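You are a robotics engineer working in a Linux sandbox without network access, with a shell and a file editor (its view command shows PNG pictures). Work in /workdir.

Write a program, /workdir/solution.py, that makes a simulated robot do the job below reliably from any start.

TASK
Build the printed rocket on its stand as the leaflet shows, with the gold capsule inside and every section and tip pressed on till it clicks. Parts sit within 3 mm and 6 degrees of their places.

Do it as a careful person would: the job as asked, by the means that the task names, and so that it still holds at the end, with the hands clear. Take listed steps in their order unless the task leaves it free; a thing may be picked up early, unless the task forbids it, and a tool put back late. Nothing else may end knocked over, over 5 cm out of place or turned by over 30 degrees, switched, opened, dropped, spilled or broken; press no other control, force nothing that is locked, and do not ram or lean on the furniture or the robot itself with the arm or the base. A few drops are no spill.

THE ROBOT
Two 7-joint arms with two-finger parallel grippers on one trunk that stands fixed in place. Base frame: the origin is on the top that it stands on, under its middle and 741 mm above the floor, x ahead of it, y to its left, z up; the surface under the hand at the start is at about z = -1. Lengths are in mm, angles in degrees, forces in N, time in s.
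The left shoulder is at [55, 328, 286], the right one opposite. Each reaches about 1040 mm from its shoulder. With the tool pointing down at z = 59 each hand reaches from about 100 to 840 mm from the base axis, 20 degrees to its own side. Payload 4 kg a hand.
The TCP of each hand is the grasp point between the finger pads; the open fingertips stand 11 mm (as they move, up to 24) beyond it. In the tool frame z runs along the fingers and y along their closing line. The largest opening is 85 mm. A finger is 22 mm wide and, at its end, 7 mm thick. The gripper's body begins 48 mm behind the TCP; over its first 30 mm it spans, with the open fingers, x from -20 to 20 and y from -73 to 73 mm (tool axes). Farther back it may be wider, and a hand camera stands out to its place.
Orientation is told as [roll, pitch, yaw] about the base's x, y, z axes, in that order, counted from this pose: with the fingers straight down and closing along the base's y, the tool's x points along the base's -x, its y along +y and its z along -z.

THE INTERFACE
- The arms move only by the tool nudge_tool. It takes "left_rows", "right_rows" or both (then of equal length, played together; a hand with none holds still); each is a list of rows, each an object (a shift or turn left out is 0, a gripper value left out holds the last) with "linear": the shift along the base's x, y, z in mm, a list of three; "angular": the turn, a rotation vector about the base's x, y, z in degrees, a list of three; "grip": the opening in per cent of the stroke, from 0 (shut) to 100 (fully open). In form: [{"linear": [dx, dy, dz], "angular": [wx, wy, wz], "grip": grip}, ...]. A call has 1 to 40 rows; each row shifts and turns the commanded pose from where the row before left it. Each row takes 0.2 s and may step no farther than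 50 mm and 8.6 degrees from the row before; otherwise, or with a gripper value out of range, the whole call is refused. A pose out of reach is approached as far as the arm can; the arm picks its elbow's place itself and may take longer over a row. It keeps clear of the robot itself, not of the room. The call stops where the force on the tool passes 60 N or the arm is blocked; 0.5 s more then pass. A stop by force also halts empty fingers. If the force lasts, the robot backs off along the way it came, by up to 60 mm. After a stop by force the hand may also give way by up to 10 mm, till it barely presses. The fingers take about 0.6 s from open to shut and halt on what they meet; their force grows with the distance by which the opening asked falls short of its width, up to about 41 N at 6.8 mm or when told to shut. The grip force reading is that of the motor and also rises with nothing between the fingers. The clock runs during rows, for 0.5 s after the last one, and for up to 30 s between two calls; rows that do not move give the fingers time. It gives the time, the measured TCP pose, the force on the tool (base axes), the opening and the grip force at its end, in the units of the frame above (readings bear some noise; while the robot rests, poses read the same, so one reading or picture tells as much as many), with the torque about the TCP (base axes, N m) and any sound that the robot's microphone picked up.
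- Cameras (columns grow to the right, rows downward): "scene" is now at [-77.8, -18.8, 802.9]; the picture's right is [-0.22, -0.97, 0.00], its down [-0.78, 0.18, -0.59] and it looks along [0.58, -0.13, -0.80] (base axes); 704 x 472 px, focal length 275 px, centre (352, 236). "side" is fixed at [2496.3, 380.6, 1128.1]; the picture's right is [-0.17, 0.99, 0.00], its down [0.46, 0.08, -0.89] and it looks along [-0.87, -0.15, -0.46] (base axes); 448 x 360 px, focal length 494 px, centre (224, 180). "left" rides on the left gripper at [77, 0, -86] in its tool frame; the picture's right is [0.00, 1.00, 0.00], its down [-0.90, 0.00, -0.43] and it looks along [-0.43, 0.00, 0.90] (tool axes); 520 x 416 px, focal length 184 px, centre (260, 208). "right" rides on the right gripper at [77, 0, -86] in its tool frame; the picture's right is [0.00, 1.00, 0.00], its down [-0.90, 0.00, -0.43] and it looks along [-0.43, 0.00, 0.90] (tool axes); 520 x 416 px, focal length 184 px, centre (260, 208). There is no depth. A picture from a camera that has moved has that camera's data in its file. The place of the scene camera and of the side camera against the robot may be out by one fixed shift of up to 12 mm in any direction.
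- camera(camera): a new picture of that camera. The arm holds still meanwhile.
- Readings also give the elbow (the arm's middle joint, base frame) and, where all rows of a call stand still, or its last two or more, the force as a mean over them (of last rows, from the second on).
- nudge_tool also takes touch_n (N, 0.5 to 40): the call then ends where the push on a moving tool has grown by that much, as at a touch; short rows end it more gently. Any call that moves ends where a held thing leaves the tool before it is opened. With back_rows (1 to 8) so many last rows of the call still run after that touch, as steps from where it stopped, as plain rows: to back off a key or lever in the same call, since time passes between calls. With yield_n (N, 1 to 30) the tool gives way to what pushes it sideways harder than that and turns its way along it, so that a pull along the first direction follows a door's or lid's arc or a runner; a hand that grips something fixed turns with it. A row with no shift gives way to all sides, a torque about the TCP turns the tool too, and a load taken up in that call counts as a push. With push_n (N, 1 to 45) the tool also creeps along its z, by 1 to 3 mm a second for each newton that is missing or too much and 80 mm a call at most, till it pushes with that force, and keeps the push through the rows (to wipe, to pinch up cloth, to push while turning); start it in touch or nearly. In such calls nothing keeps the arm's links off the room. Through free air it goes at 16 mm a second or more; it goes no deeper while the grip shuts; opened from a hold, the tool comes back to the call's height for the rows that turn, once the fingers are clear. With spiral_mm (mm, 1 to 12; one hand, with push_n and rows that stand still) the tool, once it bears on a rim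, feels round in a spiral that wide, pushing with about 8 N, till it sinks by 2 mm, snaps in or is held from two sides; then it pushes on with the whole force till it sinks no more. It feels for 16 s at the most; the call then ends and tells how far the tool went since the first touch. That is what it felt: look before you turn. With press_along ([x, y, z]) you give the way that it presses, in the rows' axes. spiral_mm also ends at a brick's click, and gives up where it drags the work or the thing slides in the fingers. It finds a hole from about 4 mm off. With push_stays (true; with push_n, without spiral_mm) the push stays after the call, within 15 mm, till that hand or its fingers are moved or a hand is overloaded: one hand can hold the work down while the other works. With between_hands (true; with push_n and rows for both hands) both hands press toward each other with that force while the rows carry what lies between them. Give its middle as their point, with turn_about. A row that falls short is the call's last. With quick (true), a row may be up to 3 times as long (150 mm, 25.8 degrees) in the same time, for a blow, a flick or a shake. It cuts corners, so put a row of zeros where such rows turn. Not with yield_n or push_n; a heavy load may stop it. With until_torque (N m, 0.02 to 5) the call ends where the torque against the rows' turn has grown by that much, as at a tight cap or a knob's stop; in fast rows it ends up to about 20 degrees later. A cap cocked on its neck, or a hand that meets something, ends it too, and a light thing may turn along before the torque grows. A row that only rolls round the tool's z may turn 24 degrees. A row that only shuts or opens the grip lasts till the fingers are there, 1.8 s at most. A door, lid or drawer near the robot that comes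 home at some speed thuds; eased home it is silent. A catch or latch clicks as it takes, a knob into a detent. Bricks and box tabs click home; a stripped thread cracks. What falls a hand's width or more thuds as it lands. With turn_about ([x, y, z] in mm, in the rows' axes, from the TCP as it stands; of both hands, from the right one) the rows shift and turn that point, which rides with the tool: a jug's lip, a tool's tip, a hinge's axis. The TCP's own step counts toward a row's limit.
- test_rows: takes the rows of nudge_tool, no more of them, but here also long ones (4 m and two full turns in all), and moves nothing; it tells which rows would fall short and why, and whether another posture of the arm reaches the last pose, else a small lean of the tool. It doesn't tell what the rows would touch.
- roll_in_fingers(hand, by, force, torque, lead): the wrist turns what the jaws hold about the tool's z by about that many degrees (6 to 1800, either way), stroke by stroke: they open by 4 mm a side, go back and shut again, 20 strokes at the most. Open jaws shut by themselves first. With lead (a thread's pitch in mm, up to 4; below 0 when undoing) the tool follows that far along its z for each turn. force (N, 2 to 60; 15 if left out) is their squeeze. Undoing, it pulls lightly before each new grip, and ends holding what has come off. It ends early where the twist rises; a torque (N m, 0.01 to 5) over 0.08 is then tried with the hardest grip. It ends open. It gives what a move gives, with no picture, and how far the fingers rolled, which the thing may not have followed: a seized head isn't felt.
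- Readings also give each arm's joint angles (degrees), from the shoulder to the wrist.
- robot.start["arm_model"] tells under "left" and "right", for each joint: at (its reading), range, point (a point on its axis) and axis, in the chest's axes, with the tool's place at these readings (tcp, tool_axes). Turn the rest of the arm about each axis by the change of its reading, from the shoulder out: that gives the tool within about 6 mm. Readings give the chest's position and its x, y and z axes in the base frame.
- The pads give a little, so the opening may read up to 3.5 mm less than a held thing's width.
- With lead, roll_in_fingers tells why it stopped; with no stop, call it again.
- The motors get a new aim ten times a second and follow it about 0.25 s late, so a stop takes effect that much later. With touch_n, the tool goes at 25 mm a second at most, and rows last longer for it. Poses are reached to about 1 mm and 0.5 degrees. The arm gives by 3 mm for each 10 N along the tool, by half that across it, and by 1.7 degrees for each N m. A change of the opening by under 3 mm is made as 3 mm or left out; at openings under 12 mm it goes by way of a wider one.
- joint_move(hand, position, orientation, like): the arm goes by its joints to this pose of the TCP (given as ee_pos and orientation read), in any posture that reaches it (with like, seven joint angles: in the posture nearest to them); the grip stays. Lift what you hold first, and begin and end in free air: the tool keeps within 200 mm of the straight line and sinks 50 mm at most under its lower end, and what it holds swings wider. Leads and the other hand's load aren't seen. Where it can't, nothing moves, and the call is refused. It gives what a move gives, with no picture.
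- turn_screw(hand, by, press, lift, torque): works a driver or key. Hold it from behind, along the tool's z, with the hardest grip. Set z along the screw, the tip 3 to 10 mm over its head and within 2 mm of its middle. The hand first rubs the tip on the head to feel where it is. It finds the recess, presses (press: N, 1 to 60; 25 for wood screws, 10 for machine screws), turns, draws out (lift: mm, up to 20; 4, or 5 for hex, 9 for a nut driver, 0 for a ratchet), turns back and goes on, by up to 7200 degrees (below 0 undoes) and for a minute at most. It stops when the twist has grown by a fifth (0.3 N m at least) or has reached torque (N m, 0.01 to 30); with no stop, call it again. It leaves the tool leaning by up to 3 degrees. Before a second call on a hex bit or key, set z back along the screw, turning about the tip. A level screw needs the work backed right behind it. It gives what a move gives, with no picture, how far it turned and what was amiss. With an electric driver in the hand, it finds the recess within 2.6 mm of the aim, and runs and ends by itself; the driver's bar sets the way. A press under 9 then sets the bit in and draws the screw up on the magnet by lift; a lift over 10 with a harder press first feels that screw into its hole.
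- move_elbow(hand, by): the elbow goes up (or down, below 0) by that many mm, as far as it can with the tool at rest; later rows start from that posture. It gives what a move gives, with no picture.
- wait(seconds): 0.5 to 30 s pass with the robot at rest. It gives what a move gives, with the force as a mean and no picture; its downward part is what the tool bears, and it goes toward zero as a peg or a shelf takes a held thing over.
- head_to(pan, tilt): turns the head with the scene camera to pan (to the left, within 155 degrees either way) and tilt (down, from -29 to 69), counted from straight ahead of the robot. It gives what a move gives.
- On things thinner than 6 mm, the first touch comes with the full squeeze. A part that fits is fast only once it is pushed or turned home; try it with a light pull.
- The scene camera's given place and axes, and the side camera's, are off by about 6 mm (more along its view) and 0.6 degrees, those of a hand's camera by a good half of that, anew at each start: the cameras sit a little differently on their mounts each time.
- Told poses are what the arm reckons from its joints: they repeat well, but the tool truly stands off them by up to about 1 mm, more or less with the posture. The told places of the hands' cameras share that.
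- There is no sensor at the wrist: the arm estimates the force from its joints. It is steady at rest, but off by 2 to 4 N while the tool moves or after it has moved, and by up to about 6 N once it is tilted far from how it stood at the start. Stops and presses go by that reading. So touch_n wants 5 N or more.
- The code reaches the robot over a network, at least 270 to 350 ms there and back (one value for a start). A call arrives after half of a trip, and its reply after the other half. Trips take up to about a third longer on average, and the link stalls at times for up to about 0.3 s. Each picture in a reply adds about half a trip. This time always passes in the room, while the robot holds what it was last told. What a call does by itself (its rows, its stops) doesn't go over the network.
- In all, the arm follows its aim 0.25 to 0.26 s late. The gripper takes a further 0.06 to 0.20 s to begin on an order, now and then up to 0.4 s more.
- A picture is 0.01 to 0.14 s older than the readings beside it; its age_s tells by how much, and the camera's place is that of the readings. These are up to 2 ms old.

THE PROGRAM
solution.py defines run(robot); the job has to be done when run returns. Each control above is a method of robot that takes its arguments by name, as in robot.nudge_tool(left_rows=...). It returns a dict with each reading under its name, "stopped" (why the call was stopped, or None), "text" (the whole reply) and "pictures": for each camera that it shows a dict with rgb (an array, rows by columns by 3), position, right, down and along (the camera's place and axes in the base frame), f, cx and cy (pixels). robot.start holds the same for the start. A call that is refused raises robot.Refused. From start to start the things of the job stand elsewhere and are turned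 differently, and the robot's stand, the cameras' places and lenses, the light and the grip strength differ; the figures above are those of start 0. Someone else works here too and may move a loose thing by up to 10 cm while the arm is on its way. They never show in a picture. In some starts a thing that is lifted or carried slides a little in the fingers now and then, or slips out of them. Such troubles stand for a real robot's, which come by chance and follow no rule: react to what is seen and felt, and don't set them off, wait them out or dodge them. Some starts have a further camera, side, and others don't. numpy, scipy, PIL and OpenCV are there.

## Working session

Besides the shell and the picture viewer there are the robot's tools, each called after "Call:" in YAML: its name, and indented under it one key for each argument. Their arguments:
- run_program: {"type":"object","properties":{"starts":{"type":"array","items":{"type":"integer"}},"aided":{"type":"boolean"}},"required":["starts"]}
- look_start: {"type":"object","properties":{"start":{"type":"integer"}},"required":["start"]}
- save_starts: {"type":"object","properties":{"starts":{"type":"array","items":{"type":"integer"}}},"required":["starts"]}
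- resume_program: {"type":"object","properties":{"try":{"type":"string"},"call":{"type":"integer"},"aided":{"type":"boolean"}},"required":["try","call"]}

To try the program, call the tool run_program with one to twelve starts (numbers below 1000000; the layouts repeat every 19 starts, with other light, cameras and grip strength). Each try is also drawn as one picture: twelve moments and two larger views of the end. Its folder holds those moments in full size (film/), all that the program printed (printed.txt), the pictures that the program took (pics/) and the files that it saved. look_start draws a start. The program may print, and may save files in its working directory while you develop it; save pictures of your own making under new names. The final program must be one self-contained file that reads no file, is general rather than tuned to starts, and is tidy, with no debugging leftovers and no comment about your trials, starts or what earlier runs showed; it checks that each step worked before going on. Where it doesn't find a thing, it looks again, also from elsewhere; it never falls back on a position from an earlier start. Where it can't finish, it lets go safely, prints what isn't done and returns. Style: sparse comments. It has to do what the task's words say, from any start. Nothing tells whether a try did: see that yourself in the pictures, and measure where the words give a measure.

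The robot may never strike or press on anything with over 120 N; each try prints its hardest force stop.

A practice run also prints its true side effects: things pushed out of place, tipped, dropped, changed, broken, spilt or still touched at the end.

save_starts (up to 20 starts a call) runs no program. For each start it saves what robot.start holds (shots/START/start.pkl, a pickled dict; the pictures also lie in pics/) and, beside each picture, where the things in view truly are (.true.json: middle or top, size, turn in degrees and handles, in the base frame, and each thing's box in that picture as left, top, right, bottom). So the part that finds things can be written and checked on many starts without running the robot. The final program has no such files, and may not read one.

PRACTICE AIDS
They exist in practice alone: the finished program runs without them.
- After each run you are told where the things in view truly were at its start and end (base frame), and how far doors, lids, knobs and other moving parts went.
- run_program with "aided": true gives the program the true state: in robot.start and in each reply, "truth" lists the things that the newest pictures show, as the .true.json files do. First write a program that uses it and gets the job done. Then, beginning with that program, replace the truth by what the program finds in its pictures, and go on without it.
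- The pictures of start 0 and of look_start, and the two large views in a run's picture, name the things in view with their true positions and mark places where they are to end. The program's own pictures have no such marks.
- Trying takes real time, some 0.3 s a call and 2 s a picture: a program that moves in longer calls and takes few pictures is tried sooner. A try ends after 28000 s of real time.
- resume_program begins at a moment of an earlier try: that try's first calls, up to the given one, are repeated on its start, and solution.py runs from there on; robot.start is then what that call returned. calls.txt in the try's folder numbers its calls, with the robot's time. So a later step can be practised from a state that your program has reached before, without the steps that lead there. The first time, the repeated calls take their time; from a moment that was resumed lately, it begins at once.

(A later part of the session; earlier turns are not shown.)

```bash
cd /workdir/dev && cat src/e_arm.py src/f_space.py src/g_rig.py
```

```text
# ---------------------------------------------------------------- kinematics

class Arm:
    """One arm's kinematics, taken back to all joints at zero from the robot's own model of it."""

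    SWIVELS = np.arange(-75.0, 76, 15)

    def __init__(self, model, chest):
        points = np.vstack([model["point"], model["tcp"]]) + chest
        axes, tool = unit(model["axis"]), np.array(model["tool_axes"]).T
        for i in range(6, -1, -1):
            R = rot(axes[i], -model["at"][i])
            points[i + 1:] = points[i] + (points[i + 1:] - points[i]) @ R.T
            axes[i + 1:], tool = axes[i + 1:] @ R.T, R @ tool
        self.points, self.axes, self.zero = points, np.round(axes), np.round(tool)
        self.limits = np.array(model["range"])
        self.shoulder = np.array([*points[0, :2], points[1, 2]])
        self.lengths = np.diff(points[1::2, 2])

    def chain(self, q):
        """The joints' places followed by the TCP, the joints' axes and the tool's axes."""
        R = np.broadcast_to(np.eye(3), q.shape[:-1] + (3, 3))
        points, axes = [np.broadcast_to(self.points[0], q.shape[:-1] + (3,))], []
        for i in range(7):
            R = R @ rot(self.axes[i], q[..., i])
            axes.append(R @ self.axes[i])
            points.append(points[-1] + R @ (self.points[i + 1] - self.points[i]))
        return np.stack(points, -2), np.stack(axes, -2), R @ self.zero

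    def tool(self, q):
        points, _, R = self.chain(q)
        return pose(points[7], R)

    def postures(self, T):
        """Joint angles near those that reach T, for several places of the elbow and all four branches."""
        upper, lower, wrist = self.lengths
        v = T[:3, 3] - wrist * T[:3, 2] - self.shoulder
        d, n = norm(v), unit(v)
        if not upper - lower < d < upper + lower:
            return np.zeros((0, 7))
        bend = np.arccos((d * d - upper ** 2 - lower ** 2) / (2 * upper * lower))
        a = (d * d + upper ** 2 - lower ** 2) / (2 * d)
        elbow = a * n + np.sqrt(upper ** 2 - a * a) * rot(n, self.SWIVELS) @ unit(Z - n * n[2])
        z = elbow / upper
        x = ((v - elbow) / lower - np.cos(bend) * z) / np.sin(bend)
        first = np.stack([x, np.cross(z, x), z], -1)
        last = np.swapaxes(first @ rot(Y, np.degrees(bend)), 1, 2) @ T[:3, :3] @ self.zero.T

        def angles(M, s):
            return np.stack([np.arctan2(s * M[:, 1, 2], s * M[:, 0, 2]), s * np.arccos(np.clip(M[:, 2, 2], -1, 1)),
                             np.arctan2(s * M[:, 2, 1], -s * M[:, 2, 0])], 1)

        q = [np.hstack([angles(first, s), np.full((len(z), 1), bend), angles(last, t)]) for s in (1, -1) for t in (1, -1)]
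        return np.degrees(np.vstack(q)) * self.axes.sum(1)

    def solve(self, q, T):
        """The posture next to q that reaches T, or None."""
        for _ in range(20):
            points, axes, R = self.chain(q)
            miss = np.concatenate([T[:3, 3] - points[7], 5 * to_rotvec(T[:3, :3] @ R.T)])
            if norm(miss) < 0.05:
                return q
            J = np.hstack([np.radians(np.cross(axes, points[7] - points[:7])), 5 * axes]).T
            step = J.T @ np.linalg.solve(J @ J.T + 0.02 * np.eye(6), miss)
            q = q + step / max(1, abs(step).max() / 12)
        return None

    def margin(self, q):
        """Degrees left before a joint's limit, or before the elbow comes too near straight."""
        return np.minimum(np.minimum(q - self.limits[:, 0], self.limits[:, 1] - q).min(-1), q[..., 3] - 14)


# ---------------------------------------------------------------- free space

def disc(x, y, r, z=0.0):
    return ring(1, 0)[0] * r + (x, y, z)


def surface(blocks, spacing):
    points = []
    for block in blocks:
        hull = ConvexHull(block)
        for corners in hull.points[hull.simplices]:
            n = int(norm(corners - np.roll(corners, 1, 0)).max() / spacing) + 1
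            points += [corners] + [np.array([(i, j, n - i - j) for i in range(n + 1) for j in range(n + 1 - i)]) @ corners / n]
    points = np.vstack(points)
    return points[np.unique(np.round(points / (0.7 * spacing)), axis=0, return_index=True)[1]]


@functools.lru_cache(None)
def hand_points(opening):
    """Points on the fingers and on the rest of the hand, with its camera, in the tool frame."""
    palm, pad, link, other_pad, other_link = gripper(opening).pieces
    rest = [palm, link, other_link, box((38, 96), (-22, 22), (-125, -70)), box((-57, -38), (-25, 25), (-118, -72)),
            box((0, 92), (-47, 47), (-178, -132))]
    return np.vstack([pad, other_pad, surface([pad, other_pad], 5)]), np.vstack([*rest, surface(rest, 16)])


@functools.lru_cache(None)
def skins(shape):
    return [np.vstack([piece, surface([piece], max(3, shape.radius / 25))]) for piece in shape.pieces]


class Space:
    """Heights of what stands on the table, widened by four margins, inside an outline that keeps off the walls.

    Shelves may hang over the side of the table that lies beyond the line wall_side (a direction and a distance).
    """

    CORNER, SIZE, MARGINS, CEILING = np.array([-300, -800]), 1600, (1, 2, 7, 18), 718

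    def __init__(self, floor, solids, outline, wall_side):
        self.floor, self.maps, terraces = floor, np.full((4, self.SIZE, self.SIZE), floor, np.float32), []
        for solid in solids:
            z, cells = solid[:, 2], np.int32((solid[:, :2] - self.CORNER)[:, ::-1] * 16)
            levels = np.linspace(z.min(), z.max(), int(np.clip(np.ptp(z) / 5, 1, 28)) + 1)
            terraces += [(top, cv2.convexHull(cells[z >= low])) for low, top in zip(levels, levels[1:]) if top > floor]
        for top, hull in sorted(terraces, key=lambda t: t[0]):
            for heights, margin in zip(self.maps, self.MARGINS):
                cv2.fillConvexPoly(heights, hull, float(top), shift=4)
                cv2.polylines(heights, [hull], True, float(top), 2 * margin - 1, shift=4)
        self.outline, self.wall_side = ConvexHull(outline[:, :2]).equations, wall_side

    def height(self, points, level):
        i = np.clip(np.rint(points[..., :2] - self.CORNER).astype(int), 0, self.SIZE - 1)
        return self.maps[level, i[..., 0], i[..., 1]]

    def above(self, points, level):
        return (points[..., 2] - self.height(points, level)).min(-1)

    def headroom(self, points):
        """Height to spare for travel, which passes over any loose part wherever it may have been put."""
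        return np.minimum(self.above(points, 3) - 10, points[..., 2].min(-1) - self.floor - 84)

    def within(self, points):
        overhead = np.maximum(self.CEILING - points[..., 2], self.wall_side[1] - points @ self.wall_side[0])
        return np.minimum(-(points[..., :2] @ self.outline[:, :2].T + self.outline[:, 2]).max(-1), overhead).min(-1)


# ---------------------------------------------------------------- moving the robot

def tool_axes(yaw, lean=0.0):
    """Fingers down, closing level; a lean above zero points them toward the camera's side and raises it."""
    return rot(Z, yaw) @ rot(Y, lean) @ TOOL_DOWN


def spine(arm, q):
    """Points along the middle of the upper arm (7), the forearm (7) and the wrist and hand (6)."""
    p = arm.chain(q)[0]
    return np.concatenate([np.linspace(p[..., a, :], p[..., b, :], n, axis=-2)[..., skip:, :]
                           for a, b, n, skip in ((1, 3, 9, 2), (3, 5, 8, 1), (5, 7, 7, 1))], -2)


class Rig:
    """The robot's controls, with collision-checked travel."""

    SPOKES = unit([(x, y, z) for x in (-1, 0, 1) for y in (-1, 0, 1) for z in (-1, 0) if x or y or z] + [Z])
    RADII = np.array([70] * 16 + [88, 88, 68, 40])

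    def __init__(self, robot):
        self.robot, self.last = robot, robot.start
        chest = np.array(robot.start["chest position"])
        self.arms = {h: Arm(robot.start["arm_model"][h], chest) for h in HANDS}
        self.mounts = {}
        for h in HANDS:
            model = robot.start["arm_model"][h]
            tool = pose(model["tcp"] + chest, from_rotvec(to_rotvec(np.array(model["tool_axes"]).T)))
            self.mounts[h] = inv(tool) @ self.camera_pose(robot.start["pictures"][h])
        self.random = np.random.default_rng(0)
        self.snapped, self.parked, self.holding = False, {}, None
        self.aims = {h: self.tool(h) for h in HANDS}

    @staticmethod
    def camera_pose(picture):
        return pose(picture["position"], from_rotvec(to_rotvec(np.array([picture[k] for k in ("right", "down", "along")]).T)))

    def joints(self, hand):
        return np.array(self.last[hand + "_joint angles"])

    def tool(self, hand):
        turn = Rotation.from_euler("xyz", self.last[hand + "_orientation"], degrees=True)
        return pose(self.last[hand + "_ee_pos"], turn.as_matrix() @ TOOL_DOWN)

    def opening(self, hand):
        return float(np.clip(self.last[hand + "_opening"], 0, 85))

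    def force(self, hand):
        return np.array(self.last.get(hand + "_mean force", self.last[hand + "_contact_force"]))

    def view(self, hand, picture):
        return View(hand, picture, self.camera_pose(picture) @ inv(self.mounts[hand]), self.opening(hand))

    def look(self, hand):
        return self.view(hand, self.robot.camera(camera=hand)["pictures"][hand])

    def note(self, hand, reply, aim):
        """Takes in a move's reply; gives why the move was cut short, or None."""
        self.last = reply
        stopped = reply["stopped"] or next((line for line in reply["text"].split("\n") if line.startswith("stopped")), None)
        self.aims[hand] = self.tool(hand) if stopped else aim
        self.snapped |= any(word in str(reply.get("heard", "")) for word in ("snap", "click"))
        if self.holding and self.opening(self.holding[0]) < 0.5 * self.holding[1]:
            self.holding = None
            raise Failed("it slipped out of the fingers")
        return stopped

    def line(self, hand, T, step=30.0, settle=0, ease=0, **options):
        """A straight move to the tool pose T; ease sets a slow start and settle adds rows of rest."""
        start = self.aims[hand]
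        shift, turn = T[:3, 3] - start[:3, 3], to_rotvec(T[:3, :3] @ start[:3, :3].T)
        n = int(np.clip(np.ceil((1 + ease) * max(norm(shift) / step, norm(turn) / 7)), 1, 40 - settle))
        rows = [{"linear": (shift * k).tolist(), "angular": (turn * k).tolist()}
                for k in np.diff(np.linspace(0, 1, n + 1) ** (1 + ease))]
        return self.note(hand, self.robot.nudge_tool(**{hand + "_rows": rows + [{}] * settle}, **options), T)

    def shift(self, hand, by, step=30.0, **options):
        return self.line(hand, shifted(self.aims[hand], by), step, **options)

    def grip(self, hand, opening):
        rows = [{"grip": min(100.0, opening / 0.85)}]
        self.note(hand, self.robot.nudge_tool(**{hand + "_rows": rows}), self.aims[hand])

    def give(self, hand):
        """The matrix that takes a force on the tool to the distance by which the arm yields."""
        points, axes, R = self.arms[hand].chain(self.joints(hand))
        levers = np.cross(axes, points[7] - points[:7])
        return R @ np.diag([0.15, 0.15, 0.3]) @ R.T + 5e-7 * levers.T @ levers

    def lower(self, hand, T, step=2.0, touch=6):
        """Goes gently down to the tool pose T, feeling twice at a touch; gives the height by which it falls short."""
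        for _ in range(2):
            if not self.line(hand, T, step, settle=1, touch_n=touch):
                break
        return self.tool(hand)[2, 3] - T[2, 3]

    def push(self, hand, along, most, unloaded):
        """Pushes down on the upright through the tool pose along, harder and harder, till it clicks; gives how far it sank."""
        height = self.tool(hand)[2, 3]
        for force in [*np.linspace(0, most, int(most / 5) + 2)[1:], most]:
            now, aim = self.tool(hand), self.aims[hand]
            shift = 0.55 * (along - now)[:3, 3] * (1, 1, 0) - self.give(hand) @ (force * Z + unloaded - self.force(hand))
            if self.snapped or self.line(hand, pose(aim[:3, 3] + shift, (along @ inv(now) @ aim)[:3, :3]), 3, settle=3):
                break
        self.line(hand, shifted(along, (self.tool(hand) - along)[2, 3] * Z), 6, settle=1)
        return height - self.tool(hand)[2, 3]

    def unload(self, hand):
        if norm((self.tool(hand) - self.aims[hand])[:3, 3]) > 1.3:
            self.line(hand, self.tool(hand), 6, settle=1)

    def other_spine(self, hand, parked):
        other = HANDS[hand == "right"]
        return spine(self.arms[other], self.parked[other] if parked and other in self.parked else self.joints(other))

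    def arm_clearance(self, hand, q, space, parked=True):
        """Room left (mm) between the arm in postures q and the table's things, the walls and the robot itself."""
        arm = self.arms[hand]
        line = spine(arm, q)
        skin = (line[:, :17, None] + 52 * self.SPOKES).reshape(len(q), -1, 3)
        own = np.concatenate([line[:, :5], np.broadcast_to(np.linspace(arm.shoulder * (1, 1, 0), arm.shoulder, 5), (len(q), 5, 3))], 1)
        return np.min([space.above(skin, 3) - 8, space.within(skin),
                       ((norm(line[:, :, None] - self.other_spine(hand, parked)) - self.RADII).min(2) - self.RADII).min(1),
                       (norm(line[:, 15:, None] - own[:, None]).min(2) - self.RADII[15:]).min(1) - 48], 0)

    def posture(self, hand, T, space, lift=0.0, leeway=0):
        """The cost of the best way to hold the tool at T and to raise it by lift, and that raised posture."""
        arm, top = self.arms[hand], shifted(T, lift * Z)
        q, raised = arm.postures(T), arm.postures(top)
        if not len(q) or not len(raised):
            return np.inf, None
        margin = np.minimum(arm.margin(q), arm.margin(raised))
        now = self.joints(hand)
        keep = (margin > 5 - 2 * leeway) & (abs(q - raised).max(1) < 75) & (q[:, 1] * now[1] > 0) & ((now[1] > 0) | (q[:, 2] * now[2] >= 0))
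        if not keep.any():
            return np.inf, None
        q, margin = q[keep], margin[keep]
        room = np.minimum(self.arm_clearance(hand, q, space), self.arm_clearance(hand, raised[keep], space))
        cost = (np.maximum(0, 25 - margin) + 0.1 * abs(np.tile(arm.SWIVELS, 4))[keep] + 0.06 * abs(q[:, 4])
                + 0.6 * np.maximum(0, 18 - abs(q[:, 5])) + 0.25 * np.maximum(0, 25 - room) + 1e3 * (room < -5 - 10 * leeway)
                + 0.04 * abs(q - now).max(1) + 0.04 * abs(q - now)[:, 2])
        for i in np.argsort(cost)[:3]:
            low = arm.solve(q[i], T) if cost[i] < 1e3 else None
            high = None if low is None else arm.solve(low, top)
            if high is not None:
                both = np.array([low, high])
                if arm.margin(both).min() > 6 - 2 * leeway and self.arm_clearance(hand, both, space).min() > -10 * leeway:
                    return cost[i], high
        return np.inf, None

    def clearance(self, hand, q, space, load):
        points, _, R = self.arms[hand].chain(q)
        skin = points[:, 7:] + load @ np.swapaxes(R, 1, 2)
        return np.min([self.arm_clearance(hand, q, space, False), space.headroom(skin), space.within(skin[:, ::3]),
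                       10 * (self.arms[hand].margin(q) - 3)], 0)

    def route(self, hand, goal, space, load):
        """Postures that lead to goal along free straight lines in joint space."""
        arm, start = self.arms[hand], self.joints(hand)
        nodes, checked = [start, goal], {}
        least = np.minimum(self.clearance(hand, np.array(nodes), space, load) - 2, 0)

        def free(i, j):
            if (i, j) not in checked:
                q = np.linspace(nodes[i], nodes[j], int(norm(nodes[i] - nodes[j]) / 3) + 2)
                allowed = np.linspace(*(least[k] if k < 2 else 0 for k in (i, j)), len(q))
                checked[i, j] = checked[j, i] = all((self.clearance(hand, q[s], space, load) >= allowed[s]).all()
                                                    for s in (slice(None, None, 5), slice(None)))
            return checked[i, j]

        for spread in (0, 5, 10, 20, 25, 30, 35, 45, 50, 60):
            for _ in range(150):
                cost = norm(np.array(nodes)[:, None] - nodes) + 25
                for edge in (e for e in checked if not checked[e]):
                    cost[edge] = np.inf
                before = dijkstra(cost, indices=1, return_predecessors=True)[1]
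                if before[0] < 0:
                    break
                path = [0]
                while path[-1] != 1:
                    path.append(before[path[-1]])
                if all(free(i, j) for i, j in zip(path, path[1:])):
                    return [nodes[i] for i in path[1:]]
            for t, rise, pull in itertools.product((0, 0.3, 0.5, 0.7, 1), (0, 40, 80, 150), (0, 0.25)):
                q = start + t * (goal - start) + self.random.normal(0, spread, 7)
                T = arm.tool(q)
                q = arm.solve(q, shifted(T, (1 + spread / 30) * (rise * Z + pull * ((350, 0, 0) - T[:3, 3]) * (1, 1, 0))))
                if q is not None and min(norm(nodes - q)) > 1 and self.clearance(hand, q[None], space, load)[0] > 0:
                    nodes.append(q)
        raise Failed(f"no free way for the {hand} arm")

    def swing(self, hand, q):
        """One straight line in joint space, in pieces short enough for the robot to keep to it."""
        start, T = self.joints(hand), self.arms[hand].tool(q)
        track = self.arms[hand].chain(np.linspace(start, q, 12))[0][:, 7]
        size, sink = abs(q - start).max(), track[[0, -1], 2].min() - track[:, 2].min()
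        if size < 95 and sink < 30 and norm(track - np.linspace(track[0], track[-1], 12)).max() < 130:
            angles = Rotation.from_matrix(T[:3, :3] @ TOOL_DOWN.T).as_euler("xyz", degrees=True)
            try:
                stopped = self.note(hand, self.robot.joint_move(hand=hand, position=T[:3, 3].tolist(),
                                                                orientation=angles.tolist(), like=q.tolist()), T)
            except self.robot.Refused:
                stopped = self.line(hand, T) if size < 10 else False
            if stopped:
                raise Failed(stopped)
            if stopped is None:
                return
        self.swing(hand, (start + q) / 2)
        self.swing(hand, q)

    def travel(self, hand, goal, space, held=()):
        load = np.vstack([*hand_points(round(self.opening(hand))), *held])
        for q in self.route(hand, goal, space, load):
            self.swing(hand, q)

    def duck(self, hand):
        """Draws a high elbow straight in toward the middle, from under whatever juts out of a wall."""
        arm, q, highest = self.arms[hand], self.joints(hand), Space.CEILING - 55
        T, elbow = arm.tool(q), arm.chain(q)[0][3]
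        if elbow[2] > highest + 3:
            options = np.vstack([arm.postures(shifted(T, d)) for d in lattice(range(-40, 81, 20), range(-60, 61, 20), [0])])
            e = arm.chain(options)[0][:, 3]
            bad = (e[:, 2] > highest) | (abs(e[:, 1]) > abs(elbow[1])) | (options[:, 1] * q[1] < 0) | (arm.margin(options) < 5)
            cost = abs(e[:, 0] - elbow[0]) + 0.5 * abs(options - q).max(1) + 1e3 * bad
            if cost.min() < 100:
                self.swing(hand, options[cost.argmin()])
```

```bash
cd /workdir/dev && cat src/h_scene.py src/i_plan.py
```

```text
# ---------------------------------------------------------------- what stands where

def has_heading(body):
    return body.kind in ("stand", "tail", "fin") or abs(body.axis[2]) < 0.99


class Scene(Sight):
    """The loose parts, the rocket so far and the scenery, as found in the hand cameras' pictures."""

    def __init__(self, mounts, shoulders):
        super().__init__(mounts)
        self.floor, self.loose, self.held, self.built, self.leaflet, self.racks = -4.0, [], [], [], [], []
        blocks = [np.vstack([disc(0, 0, 72, z) for z in (-10, 130)]), np.vstack([disc(0, 0, 30, 130), disc(-70, 0, 40, 900)])]
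        for x, y, z in shoulders:
            blocks += [box((x - 60, x + 60), (y - 60, y + 60), (-10, 12)), np.vstack([disc(x, y, 50, h) for h in (0, z - 90)])]
        self.trunk = Body(Shape(blocks=blocks), np.eye(4))

    def bodies(self):
        return [*self.loose, *self.built, *self.leaflet, *self.racks, self.trunk]

    def points(self, body, points):
        return apply(body.T, points * self.size_of(body))

    def middle(self, body):
        return self.points(body, body.shape.middle)

    def solids(self, bodies):
        return [self.points(body, skin) for body in bodies for skin in skins(body.shape)]

    def resting(self, kind, R, middle, lift=0.0):
        """The part with the axes R, lying on the table with its middle over the given point."""
        shape = SHAPES[kind]
        p = middle - R @ shape.middle * self.scale
        p[2] = self.floor + (lift - (shape.corners @ R[2]).min() * (kind != "stand")) * self.scale
        return Body(kind, pose(p, R))

    def covered(self, view, bodies):
        hand = Body(gripper(view.opening), np.eye(4), view.hand)
        return cv2.dilate(self.mask(view, [hand, *view.held, *bodies]), np.ones((3, 3))) > 0

    def lookup(self, view, image, uv):
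        at = np.clip(uv + 1.5, 0, view.size + 1).astype(int)
        return image[at[..., 1], at[..., 0]]

    def find_leaflet(self, views):
        paper = {v: np.pad(np.where(v.colours["white"], 1, -1 * v.colours["wood"]) * ~self.covered(v, []), 1) for v in views}
        places = lattice(range(100, 901, 25), range(-500, 501, 25), range(0, 360, 10))
        for gap in (20, 6):
            across, up = np.linspace(-190, 190, 7), (25, 70, 120)
            inner = [a * Y + b * SLOPE for a in across for b in (gap + 6, 70, 150, 270)]
            outer = [a * Y - (gap - 3) * X for a in across]
            for points, half in ((inner, 207 - gap), (outer, 213 + gap)):
                points += [a * Y + b * SLOPE for a in (half, -half) for b in up]
            signs = np.repeat([1 / len(inner), -1 / len(outer)], [len(inner), len(outer)])
            points = np.array(inner + outer) @ np.swapaxes(rot(Z, places[:, 2]), 1, 2)
            points = np.float32(points + places[:, None] * (1, 1, 0) + self.floor * Z)
            score = sum(self.lookup(v, paper[v], self.project(v, points)) @ signs for v in views)
            x, y, yaw = places[score.argmax()]
            places = (x, y, yaw) + lattice(range(-30, 31, 3), range(-30, 31, 3), np.arange(-9, 9.1, 1.5))
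        self.leaflet = [Body(LEAFLET, pose((x, y, self.floor), rot(Z, yaw)))] if score.max() > 0.25 * len(views) else []

    def wall_side(self):
        """The way to the wall that the leaflet backs on, and where that side of the table begins."""
        if not self.leaflet:
            return np.zeros(3), -np.inf
        way = np.round(unit(self.leaflet[0].T[:3, 0] ** 3))
        return way, min(self.leaflet[0].p @ way - 60, 430 if way[0] else 150)

    def evidence(self, view, kind, known):
        """Plus one where the part's colour shows unexplained, minus one where the part cannot be."""
        colour = COLOURS[kind]
        kin = next((k for k in ({"red", "orange", "gold", "yellow"}, {"white", "dark", None}) if colour in k), {colour})
        alike = [b for b in known if b in self.leaflet or COLOURS.get(b.kind) in kin]
        shows = view.colours[colour]
        return np.pad(np.int8(shows & ~self.covered(view, alike)) - (~shows & ~self.covered(view, known)), 1)

    def cover(self, view, body, evidence, shifts=np.zeros((1, 3))):
        """The areas (mm²) of the body's outline that speak for it and against it, at each of the shifts."""
        middle = self.middle(body)
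        q = apply(inv(self.camera(view)), middle)
        if q[2] < 0.3 * norm(q) + 20:
            return np.zeros((2, len(shifts)))
        half, centre = int(1.3 * view.f * body.shape.radius * norm(q) / q[2] ** 2) + 2, view.pixels(q)
        origin = np.floor(centre) - half
        pixels = np.argwhere(self.mask(view, [body], 1, origin, np.full(2, 2 * half)))[:, ::-1] + origin
        stride = len(pixels) // 110 + 1
        votes = self.lookup(view, evidence, pixels[::stride] + (self.project(view, middle + shifts) - centre)[:, None])
        return np.array([(votes > 0).sum(1), (votes < 0).sum(1)]) * stride * q[2] ** 3 / norm(q) / view.f ** 2

    def rays(self, view, kind, evidence):
        """Lines of sight to the blobs that have about the part's size."""
        shape, C = SHAPES[kind], self.camera(view)
        blobs = np.uint8(evidence[1:-1, 1:-1] > 0)
        if COLOURS[kind] in ("white", "dark"):
            blobs = cv2.morphologyEx(blobs, cv2.MORPH_OPEN, np.ones((4, 4)))
        _, _, stats, centres = cv2.connectedComponentsWithStats(blobs)
        for count, centre in zip(stats[1:, 4], centres[1:]):
            way = unit([*(centre - view.centre) / view.f, 1])
            ray = C[:3, :3] @ way
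            reach = (self.floor + shape.middle[2] - C[2, 3]) / min(ray[2], -0.01)
            share = count * (reach / view.f) ** 2 * way[2] ** 3 / shape.radius ** 2
            spot = C[:3, 3] + reach * ray
            if ray[2] < -0.4 and 0.08 < share < 8 and -100 < spot[0] < 1150 and abs(spot[1]) < 700:
                yield reach / min(share, 0.7) ** 0.3, spot, ray

    def settle(self, body, evidence, known, reaches=(3, 2, 1.5), free=False):
        """A copy of a body fitted to the views, with its quality from 0 to 1; unless free, it keeps its height and tilt."""
        body, views = body.moved(body.T), self.best_views(self.middle(body), evidence)
        slack = [4, 4, 6, 12, 12, 12] if free else [4, 4, 0.2, 0, 0, 12 * has_heading(body)]
        self.fit([(v, body) for v in views[:3]], {body: slack}, known + ([] if free else self.rack(body)), reaches)
        good, bad = sum((self.cover(v, body, evidence[v])[:, 0] for v in views), np.zeros(2))
        body.gain, body.quality = good - 0.5 * bad, body.score * min(1, 1.3 * good / (good + bad + 40), body.seen / 25)
        return body

    def polish(self, body, evidence, known, free=False):
        """Fits again from nearby poses, for as long as that gives a better match."""
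        steps = np.diag([3, 2.5, 4, 12, 12, 12] if free else [3, 2.5, 0, 0, 0, 5 * has_heading(body)])
        for _ in range(4):
            pivot = pose(self.middle(body), rot(Z, heading(body.T[:3, 0])))
            nearby = [pivot @ pose(s[:3], from_rotvec(s[3:])) @ inv(pivot) @ body.T for s in (*steps, *-steps) if s.any()]
            best = max((self.settle(body.moved(T), evidence, known, free=free) for T in nearby), key=lambda b: b.quality)
            if best.quality < body.quality + 0.015:
                break
            body = best
        return body

    def best_views(self, spot, evidence):
        seeing = [v for v in evidence if self.lookup(v, evidence[v], self.project(v, spot + disc(0, 0, 6))).any()]
        return sorted(seeing, key=lambda v: norm(self.camera(v)[:3, 3] - spot))[:4]

    def guesses(self, kind, spot, ray, evidence):
        """Ways for the part to rest on that line of sight whose outlines cover its colour well."""
        views, bodies = self.best_views(spot, evidence), []
        steps = np.linspace(-1, 1, 19 if kind == "fin" else 11) * min(22, 0.6 * SHAPES[kind].radius)
        shifts = lattice(steps, steps, [0])
        for i, (R, lift) in enumerate([(np.eye(3), RACK_HEIGHT)] * (kind == "fin") + [(R, 0) for R in RESTS[kind]]):
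            found, kept = {}, []
            for yaw in range(0, 360, 15) if kind == "fin" or abs(R[2, 2]) < 0.9 else [0]:
                body = self.resting(kind, rot(Z, yaw) @ R, spot, lift)
                body.T = shifted(body.T, (self.middle(body)[2] - spot[2]) * ray / ray[2] * (1, 1, 0))
                good, bad = sum((self.cover(v, body, evidence[v], shifts) for v in views), np.zeros((2, 1)))
                best = np.argmax(good - 0.8 * bad)
                body.T, body.gain, body.usual = shifted(body.T, shifts[best]), good[best] - 0.5 * bad[best], i == 0
                found[yaw] = body
            for yaw in sorted(found, key=lambda y: -found[y].gain):
                if len(kept) < (5 if i == 0 else 2) and all(abs(wrap(yaw - y)) > 20 for y in kept):
                    kept.append(yaw)
            bodies += [found[yaw] for yaw in kept]
        most = max(b.gain for b in bodies)
        return [b for b in bodies if b.gain > max(0, 0.6 * most)]

    def explain(self, kind, spot, ray, evidence, known):
        """The likeliest of the guesses after fitting their edges."""
        bodies = []
        for guess in self.guesses(kind, spot, ray, evidence):
            for spin in range(0, {"tail": 90, "stand": 180}.get(kind, 1), 15):
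                if spin == 0 or bodies[-1].score > 0.3:
                    bodies.append(self.settle(guess.moved(guess.T @ turned(Z, spin)), evidence, known))
                    bodies[-1].quality -= 0.05 * (not guess.usual)
        most = max([b.gain for b in bodies] + [50])
        return max(bodies, key=lambda b: b.quality + 0.3 * b.gain / most, default=None)

    def rack(self, body):
        """The piece of the rack that a raised fin stands in."""
        raised = body.kind == "fin" and body.axis[2] > 0.98 and 2 < body.p[2] - self.floor < 8
        return [Body(RACK, body.T)] if raised else []

    def sightings(self, kind, evidence):
        spots = []
        for _, spot, ray in sorted((r for v in evidence for r in self.rays(v, kind, evidence[v])), key=lambda r: r[0]):
            if all(norm(spot - s) > 12 for s in spots):
                spots.append(spot)
                yield spot, ray

    def find(self, kind, views, least=0.42, near=None):
        """A part of this kind other than the known ones, or None."""
        known, best = self.bodies(), None
        evidence = {v: self.evidence(v, kind, known) for v in views}
        for spot, ray in self.sightings(kind, evidence):
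            if near is not None and norm((spot - near)[:2]) > 120:
                continue
            body = self.explain(kind, spot, ray, evidence, known)
            if body and kind == "fin":
                body = self.polish(body, evidence, known)
            if body and body.quality > least:
                best, least = body, body.quality
            if least > 0.58:
                break
        return best

    def examine(self, kind, spot, views, hints):
        """A part near spot that may lie on something or lean on it, from close views of several sides, or None."""
        known, plain = self.bodies(), self.find(kind, views, 0.35, spot)
        if len(views) < 2:
            return plain
        evidence = {v: self.evidence(v, kind, known) for v in views}
        places = lattice(range(-90, 91, 4), range(-90, 91, 4), range(2, 220, 4)) + (*spot[:2], self.floor)
        votes = sum(np.sqrt(self.lookup(v, cv2.GaussianBlur(np.float32(e > 0), (0, 0), 0.3 * SHAPES[kind].radius),
                                        self.project(v, places))) for v, e in evidence.items())
        guesses, shifts = [], lattice(*[(-6, -3, 0, 3, 6)] * 3)
        if not plain or plain.quality < 0.62:
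            for R in Rotation.random(500 if kind == "fin" else 100, 0).as_matrix():
                body = Body(kind, pose(places[votes.argmax()] - R @ SHAPES[kind].middle * self.scale, R))
                good, bad = sum(self.cover(v, body, evidence[v], shifts) for v in views)
                body.T, body.gain = shifted(body.T, shifts[np.argmax(good - bad)]), max(good - bad)
                guesses.append(body)
        guesses = sorted(guesses, key=lambda b: -b.gain)[:16] + [Body(kind, T) for T in hints] + [plain] * bool(plain)
        askew = max((self.settle(b, evidence, known, (7, 4, 3, 2, 1.5), True) for b in guesses), key=lambda b: b.quality)
        askew = self.polish(askew, evidence, known, True)
        sunk = self.points(askew, askew.shape.corners)[:, 2].min() < self.floor - 2
        return plain if sunk or askew.quality < max(0.42, plain.quality + 0.07 if plain else 0) else askew

    def missing(self):
        return [k for k in COLOURS for _ in range(COUNTS[k] - sum(b.kind == k for b in self.loose + self.held + self.built))]

    def find_missing(self, views, least=0.42):
        for kind in self.missing():
            body = self.find(kind, views, least)
            if body:
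                self.loose.append(body)
                self.racks += self.rack(body)

    def forget_moved(self, view):
        for body in list(self.loose):
            known = [b for b in self.bodies() if b is not body]
            evidence = self.evidence(view, body.kind, known)
            good, bad = self.cover(view, body, evidence)[:, 0]
            if bad > max(2.5 * good, 0.3 * body.shape.radius ** 2) and self.settle(body, {view: evidence}, known).score < 0.45:
                self.loose.remove(body)

    def refresh(self, view):
        self.forget_moved(view)
        self.find_missing([view], 0.55)

    def confirm(self, body, view, thorough):
        """Fits a loose part anew from close by; tells whether it lies about as was thought."""
        self.loose.remove(body)
        known, middle = self.bodies(), self.middle(body)
        evidence = {view: self.evidence(view, body.kind, known)}
        fits = [self.settle(body, evidence, known, reaches) for reaches in ((3, 2, 1.5, 1.5), (7, 4, 2, 1.5, 1.5))]
        same = found = self.polish(max(fits, key=lambda b: b.quality), evidence, known)
        if same.quality < (0.7 if thorough else 0.5):
            found = self.find(body.kind, [view], max(0.42, same.quality + 0.06)) or same
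        if found.quality < 0.35:
            return False
        turn = norm(to_rotvec(found.T[:3, :3] @ body.T[:3, :3].T))
        body.T, body.quality = found.T, found.quality
        self.loose.append(body)
        self.racks += self.rack(body)
        return found is same and norm(self.middle(body) - middle) < 6 and turn < 12

    def find_stand(self, views):
        """Finds the stand, and from it the table's height, the parts' scale and the camera's mount."""
        evidence = {v: self.evidence(v, "stand", self.bodies()) for v in views}
        guesses = [b for spot, ray in self.sightings("stand", evidence) for b in self.guesses("stand", spot, ray, evidence)]
        stand = max(guesses, key=lambda b: b.gain, default=None)
        for _ in range(2):
            if stand:
                self.fit([(v, stand) for v in views], {stand: [6, 6, 4, 0, 0, 5]}, self.bodies(), (6, 4, 3, 2, 1.5),
                         camera=MOUNT_SPREAD, scale=0.06)
                self.floor = stand.p[2]
                stand = self.find("stand", views, 0.35)
        self.built = [stand] if stand else []


# ---------------------------------------------------------------- planning grasps

Hold = collections.namedtuple("Hold", "axes width contact cost")
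Transfer = collections.namedtuple("Transfer", "cost hand grasp width opening source target over_source over_target")


def holds(kind, scale, seating):
    """Ways to hold a part: the tool's axes in the part's frame, the width and the points that the pads may bear on."""
    shape, top = SHAPES[kind], FLANKS[kind][0]
    if kind == "fin":
        face = lattice(range(12, 46, 4), [0], range(1, 43, 2))
        face = face[face[:, 2] < 60 - 0.9 * face[:, 0]]
        sides = [(rot(Z, a), 4, face, 0) for a in (0, 180)]
        sides += [(rot(Z, a), 46.5, lattice([23.25], [0], range(1, 20)), 20) for a in (90, 270) if not seating]
    else:
        line = lattice([0], [0], np.arange(0.5, top))
        sides = [(rot(Z, a), 2 * shape.high[0], line, 0) for a in ((22.5, 45, 67.5) if kind == "tail" else (0,))]
        if not seating and kind != "tip":
            sides += [(rot(X, a), shape.high[2], ring(3, shape.middle[2])[0], 25) for a in (90, -90)]
    for R, width, contact, cost in sides:
        for lean in [0] if abs(R[2, 2]) < 0.5 and kind != "tail" else np.arange(-180, 180, 5 if kind == "tip" else 7.5):
            yield Hold(R @ tool_axes(0, lean), width * scale, contact * scale, cost)


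def place_pads(kind, hold, scale, opening, planes, seating):
    """Grasps that keep the pads above the planes (normal, height), with their costs; most contact first."""
    R, end = hold.axes, fingertip(hold.width)
    contact = hold.contact @ R
    origins = lattice(np.arange(-10, np.ptp(contact[:, 0]) + 10.1) + contact[:, 0].min(), [contact[:, 1].mean()],
                      np.arange(0, np.ptp(contact[:, 2]) + 10, 0.5) + contact[:, 2].min() - end)
    pads = np.vstack([gripper(round(w)).pieces[i] for w in (hold.width, opening) for i in (1, 3)])
    if kind == "fin" and hold.width < 10:
        planes = [*planes, (X, 11.5 * scale), (Z, 15 * scale)]
    elif kind == "capsule" and seating:
        planes = [*planes, (Z, 10 * scale)]
    for normal, height in planes:
        origins = origins[origins @ R.T @ normal + (pads @ R.T @ normal).min() >= height]
    origins = origins[(SHAPES[kind].corners @ R[:, 2]).min() * scale - origins[:, 2] > -42]

    def depth(points):
        q = points - origins[:, None]
        return np.minimum(11 - abs(q[..., 0]), np.minimum(end - q[..., 2], q[..., 2] - end + 30))

    if seating and kind != "fin":
        free = lattice(np.array([-0.13, 0, 0.13]) * SHAPES[kind].high[0], [0], FLANKS[kind][1] * scale - np.arange(0, 20, 2))
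        origins = origins[depth(free @ rot(Z, heading(R[:, 1]) - 90).T @ R).max(1, initial=-1) <= 0]
    inside = np.clip(depth(contact), 0, 7) / 7
    cover = inside.sum(1) * (0.5 if kind == "fin" and hold.width < 10 else 1)
    centre = inside @ contact / np.maximum(inside.sum(1), 1e-6)[:, None] - origins
    cost = 60 / np.clip(cover, 0.01, 17) + 0.05 * abs(centre[:, 0]) + 0.02 * (end - centre[:, 2])
    left = cover > 1.5
    while left.any():
        best = np.where(left, cost, np.inf).argmin()
        yield pose(R @ origins[best], R), cost[best]
        left &= norm(origins - origins[best]) > 3.5


def slant(R, most=62):
    """What it costs to work with the tool's axes R: leaning, and above all closing off the level."""
    lean, roll = np.degrees(np.arccos(np.clip(-R[2, 2], -1, 1))), np.degrees(np.arcsin(min(1, abs(R[2, 1]))))
    return 0.012 * lean ** 2 + 0.2 * lean + roll if lean < most and roll < 31 else np.inf


def copies(kind, T):
    """The poses in which the part looks the same."""
    return [T @ turned(Z, spin) for spin in range(0, 360, {"fin": 360, "tail": 90}.get(kind, 15))]


class Planner:
    """Chooses the hand, the grasp and the postures that take a part from where it is to where it goes."""

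    def __init__(self, rig, space, scale, handicaps, least_lift):
        self.rig, self.space, self.scale, self.handicaps, self.least_lift = rig, space, scale, handicaps, least_lift
        self.rated = {}

    def load(self, kind, grasp):
        return apply(inv(grasp), SHAPES[kind].corners[::3 if kind != "fin" else 1] * self.scale)

    def fits(self, T, opening, leeway=0):
        """Whether the hand has room at T; with leeway it may come closer to things than a plan should take it."""
        fingers, rest = (apply(T, points) for points in hand_points(round(opening)))
        return (self.space.above(fingers, 1 - leeway) > 0.3 - leeway and self.space.above(rest, 2 - leeway) > 3 - 2 * leeway
                and self.space.within(rest) > -10 * leeway)

    def rate(self, hand, T, opening, load, leeway):
        """The cost of coming straight down to the tool pose T, and the posture to start that from."""
        key = hand, round(opening), len(load), leeway, *np.round(T[:3] * (30, 30, 30, 1)).ravel()
        if key not in self.rated:
            self.rated[key] = np.inf, None
            if self.fits(T, opening, leeway):
                space = self.space
                fingers, rest = (apply(T, points) for points in hand_points(round(opening)))
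                everything = np.vstack([fingers, rest, apply(T, load)])
                lift = max(5 - space.headroom(everything), 30 - space.above(everything, 3), self.least_lift)
                cost, q = self.rig.posture(hand, T, space, lift, leeway)
                tight = 8 * (space.above(fingers, 2) < 0) + 3 * (space.above(fingers, 3) < 0)
                sight = apply(T, np.linspace(self.rig.mounts[hand][:3, 3], load.mean(0) if len(load) else 24 * Z, 30))
                self.rated[key] = cost + tight + np.clip(12 - space.above(rest, 3), 0, 12) + 25 * (space.above(sight, 0) < -15), q
        return self.rated[key]

    def best(self, hand, options, opening, load=np.zeros((0, 3)), limit=np.inf, leeway=0):
        """The cheapest of the options (cost, tool pose): its whole cost, its pose and the posture over it."""
        found = limit, None, None
        for extra, T in sorted(options, key=lambda option: option[0]):
            if extra < found[0]:
                cost, q = self.rate(hand, T, opening, load, leeway)
                found = min(found, (extra + cost, T, q), key=lambda f: f[0])
        return found

    def transfer(self, body, targets, seating, enough=0.0, leeway=0):
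        """The best transfer, or the first that costs less than enough; leeway lets the fingers into tight places."""
        kind, ways = body.kind, []
        sources, targets = copies(kind, body.T), [copy for T in targets for copy in copies(kind, T)]
        for hold in holds(kind, self.scale, seating):
            places = [(slant(R), T) for T in targets for R in [T[:3, :3] @ hold.axes] if R[2, 2] < -0.47 and abs(R[2, 1]) < 0.1]
            picks = collections.defaultdict(list)
            for T in sources if places else ():
                if slant(T[:3, :3] @ hold.axes) < np.inf:
                    picks[tuple(np.round(T[2, :3], 1))].append((slant(T[:3, :3] @ hold.axes), T))
            ways += [(hold.cost + group[0][0] + places[0][0], hold, group, places) for group in picks.values()]
        best = None
        for least, hold, picks, places in sorted(ways, key=lambda way: way[0]):
            if best and best.cost < max(least + 8, enough):
                break
            opening = min(85, max(20, hold.width + 12 - 6 * leeway + 20 * abs(picks[0][1][2, :3] @ hold.axes[:, 1])))
            start, end, gap = picks[0][1][2], places[0][1][2], 0.8 if kind == "fin" else 1.8
            planes = [(start[:3], (SHAPES[kind].corners @ start[:3]).min() * self.scale + gap),
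                      (end[:3], self.space.floor - end[3] + gap)][:2 - seating]
            grasps = itertools.islice(place_pads(kind, hold, self.scale, opening, planes, seating), 1 + 14 * leeway)
            for (grasp, cost), hand in itertools.product(grasps, self.handicaps):
                spent, load = cost + hold.cost + self.handicaps[hand], self.load(kind, grasp)
                limit = (best.cost if best else np.inf) - spent
                first, G, over_source = self.best(hand, [(c, T @ grasp) for c, T in picks], opening, load,
                                                  limit - places[0][0], leeway)
                if G is not None:
                    then, W, over_target = self.best(hand, [(c, T @ grasp) for c, T in places], hold.width + 10, load, limit - first)
                    if W is not None:
                        best = Transfer(spent + first + then, hand, grasp, hold.width, opening, G, W, over_source, over_target)
        return best
```

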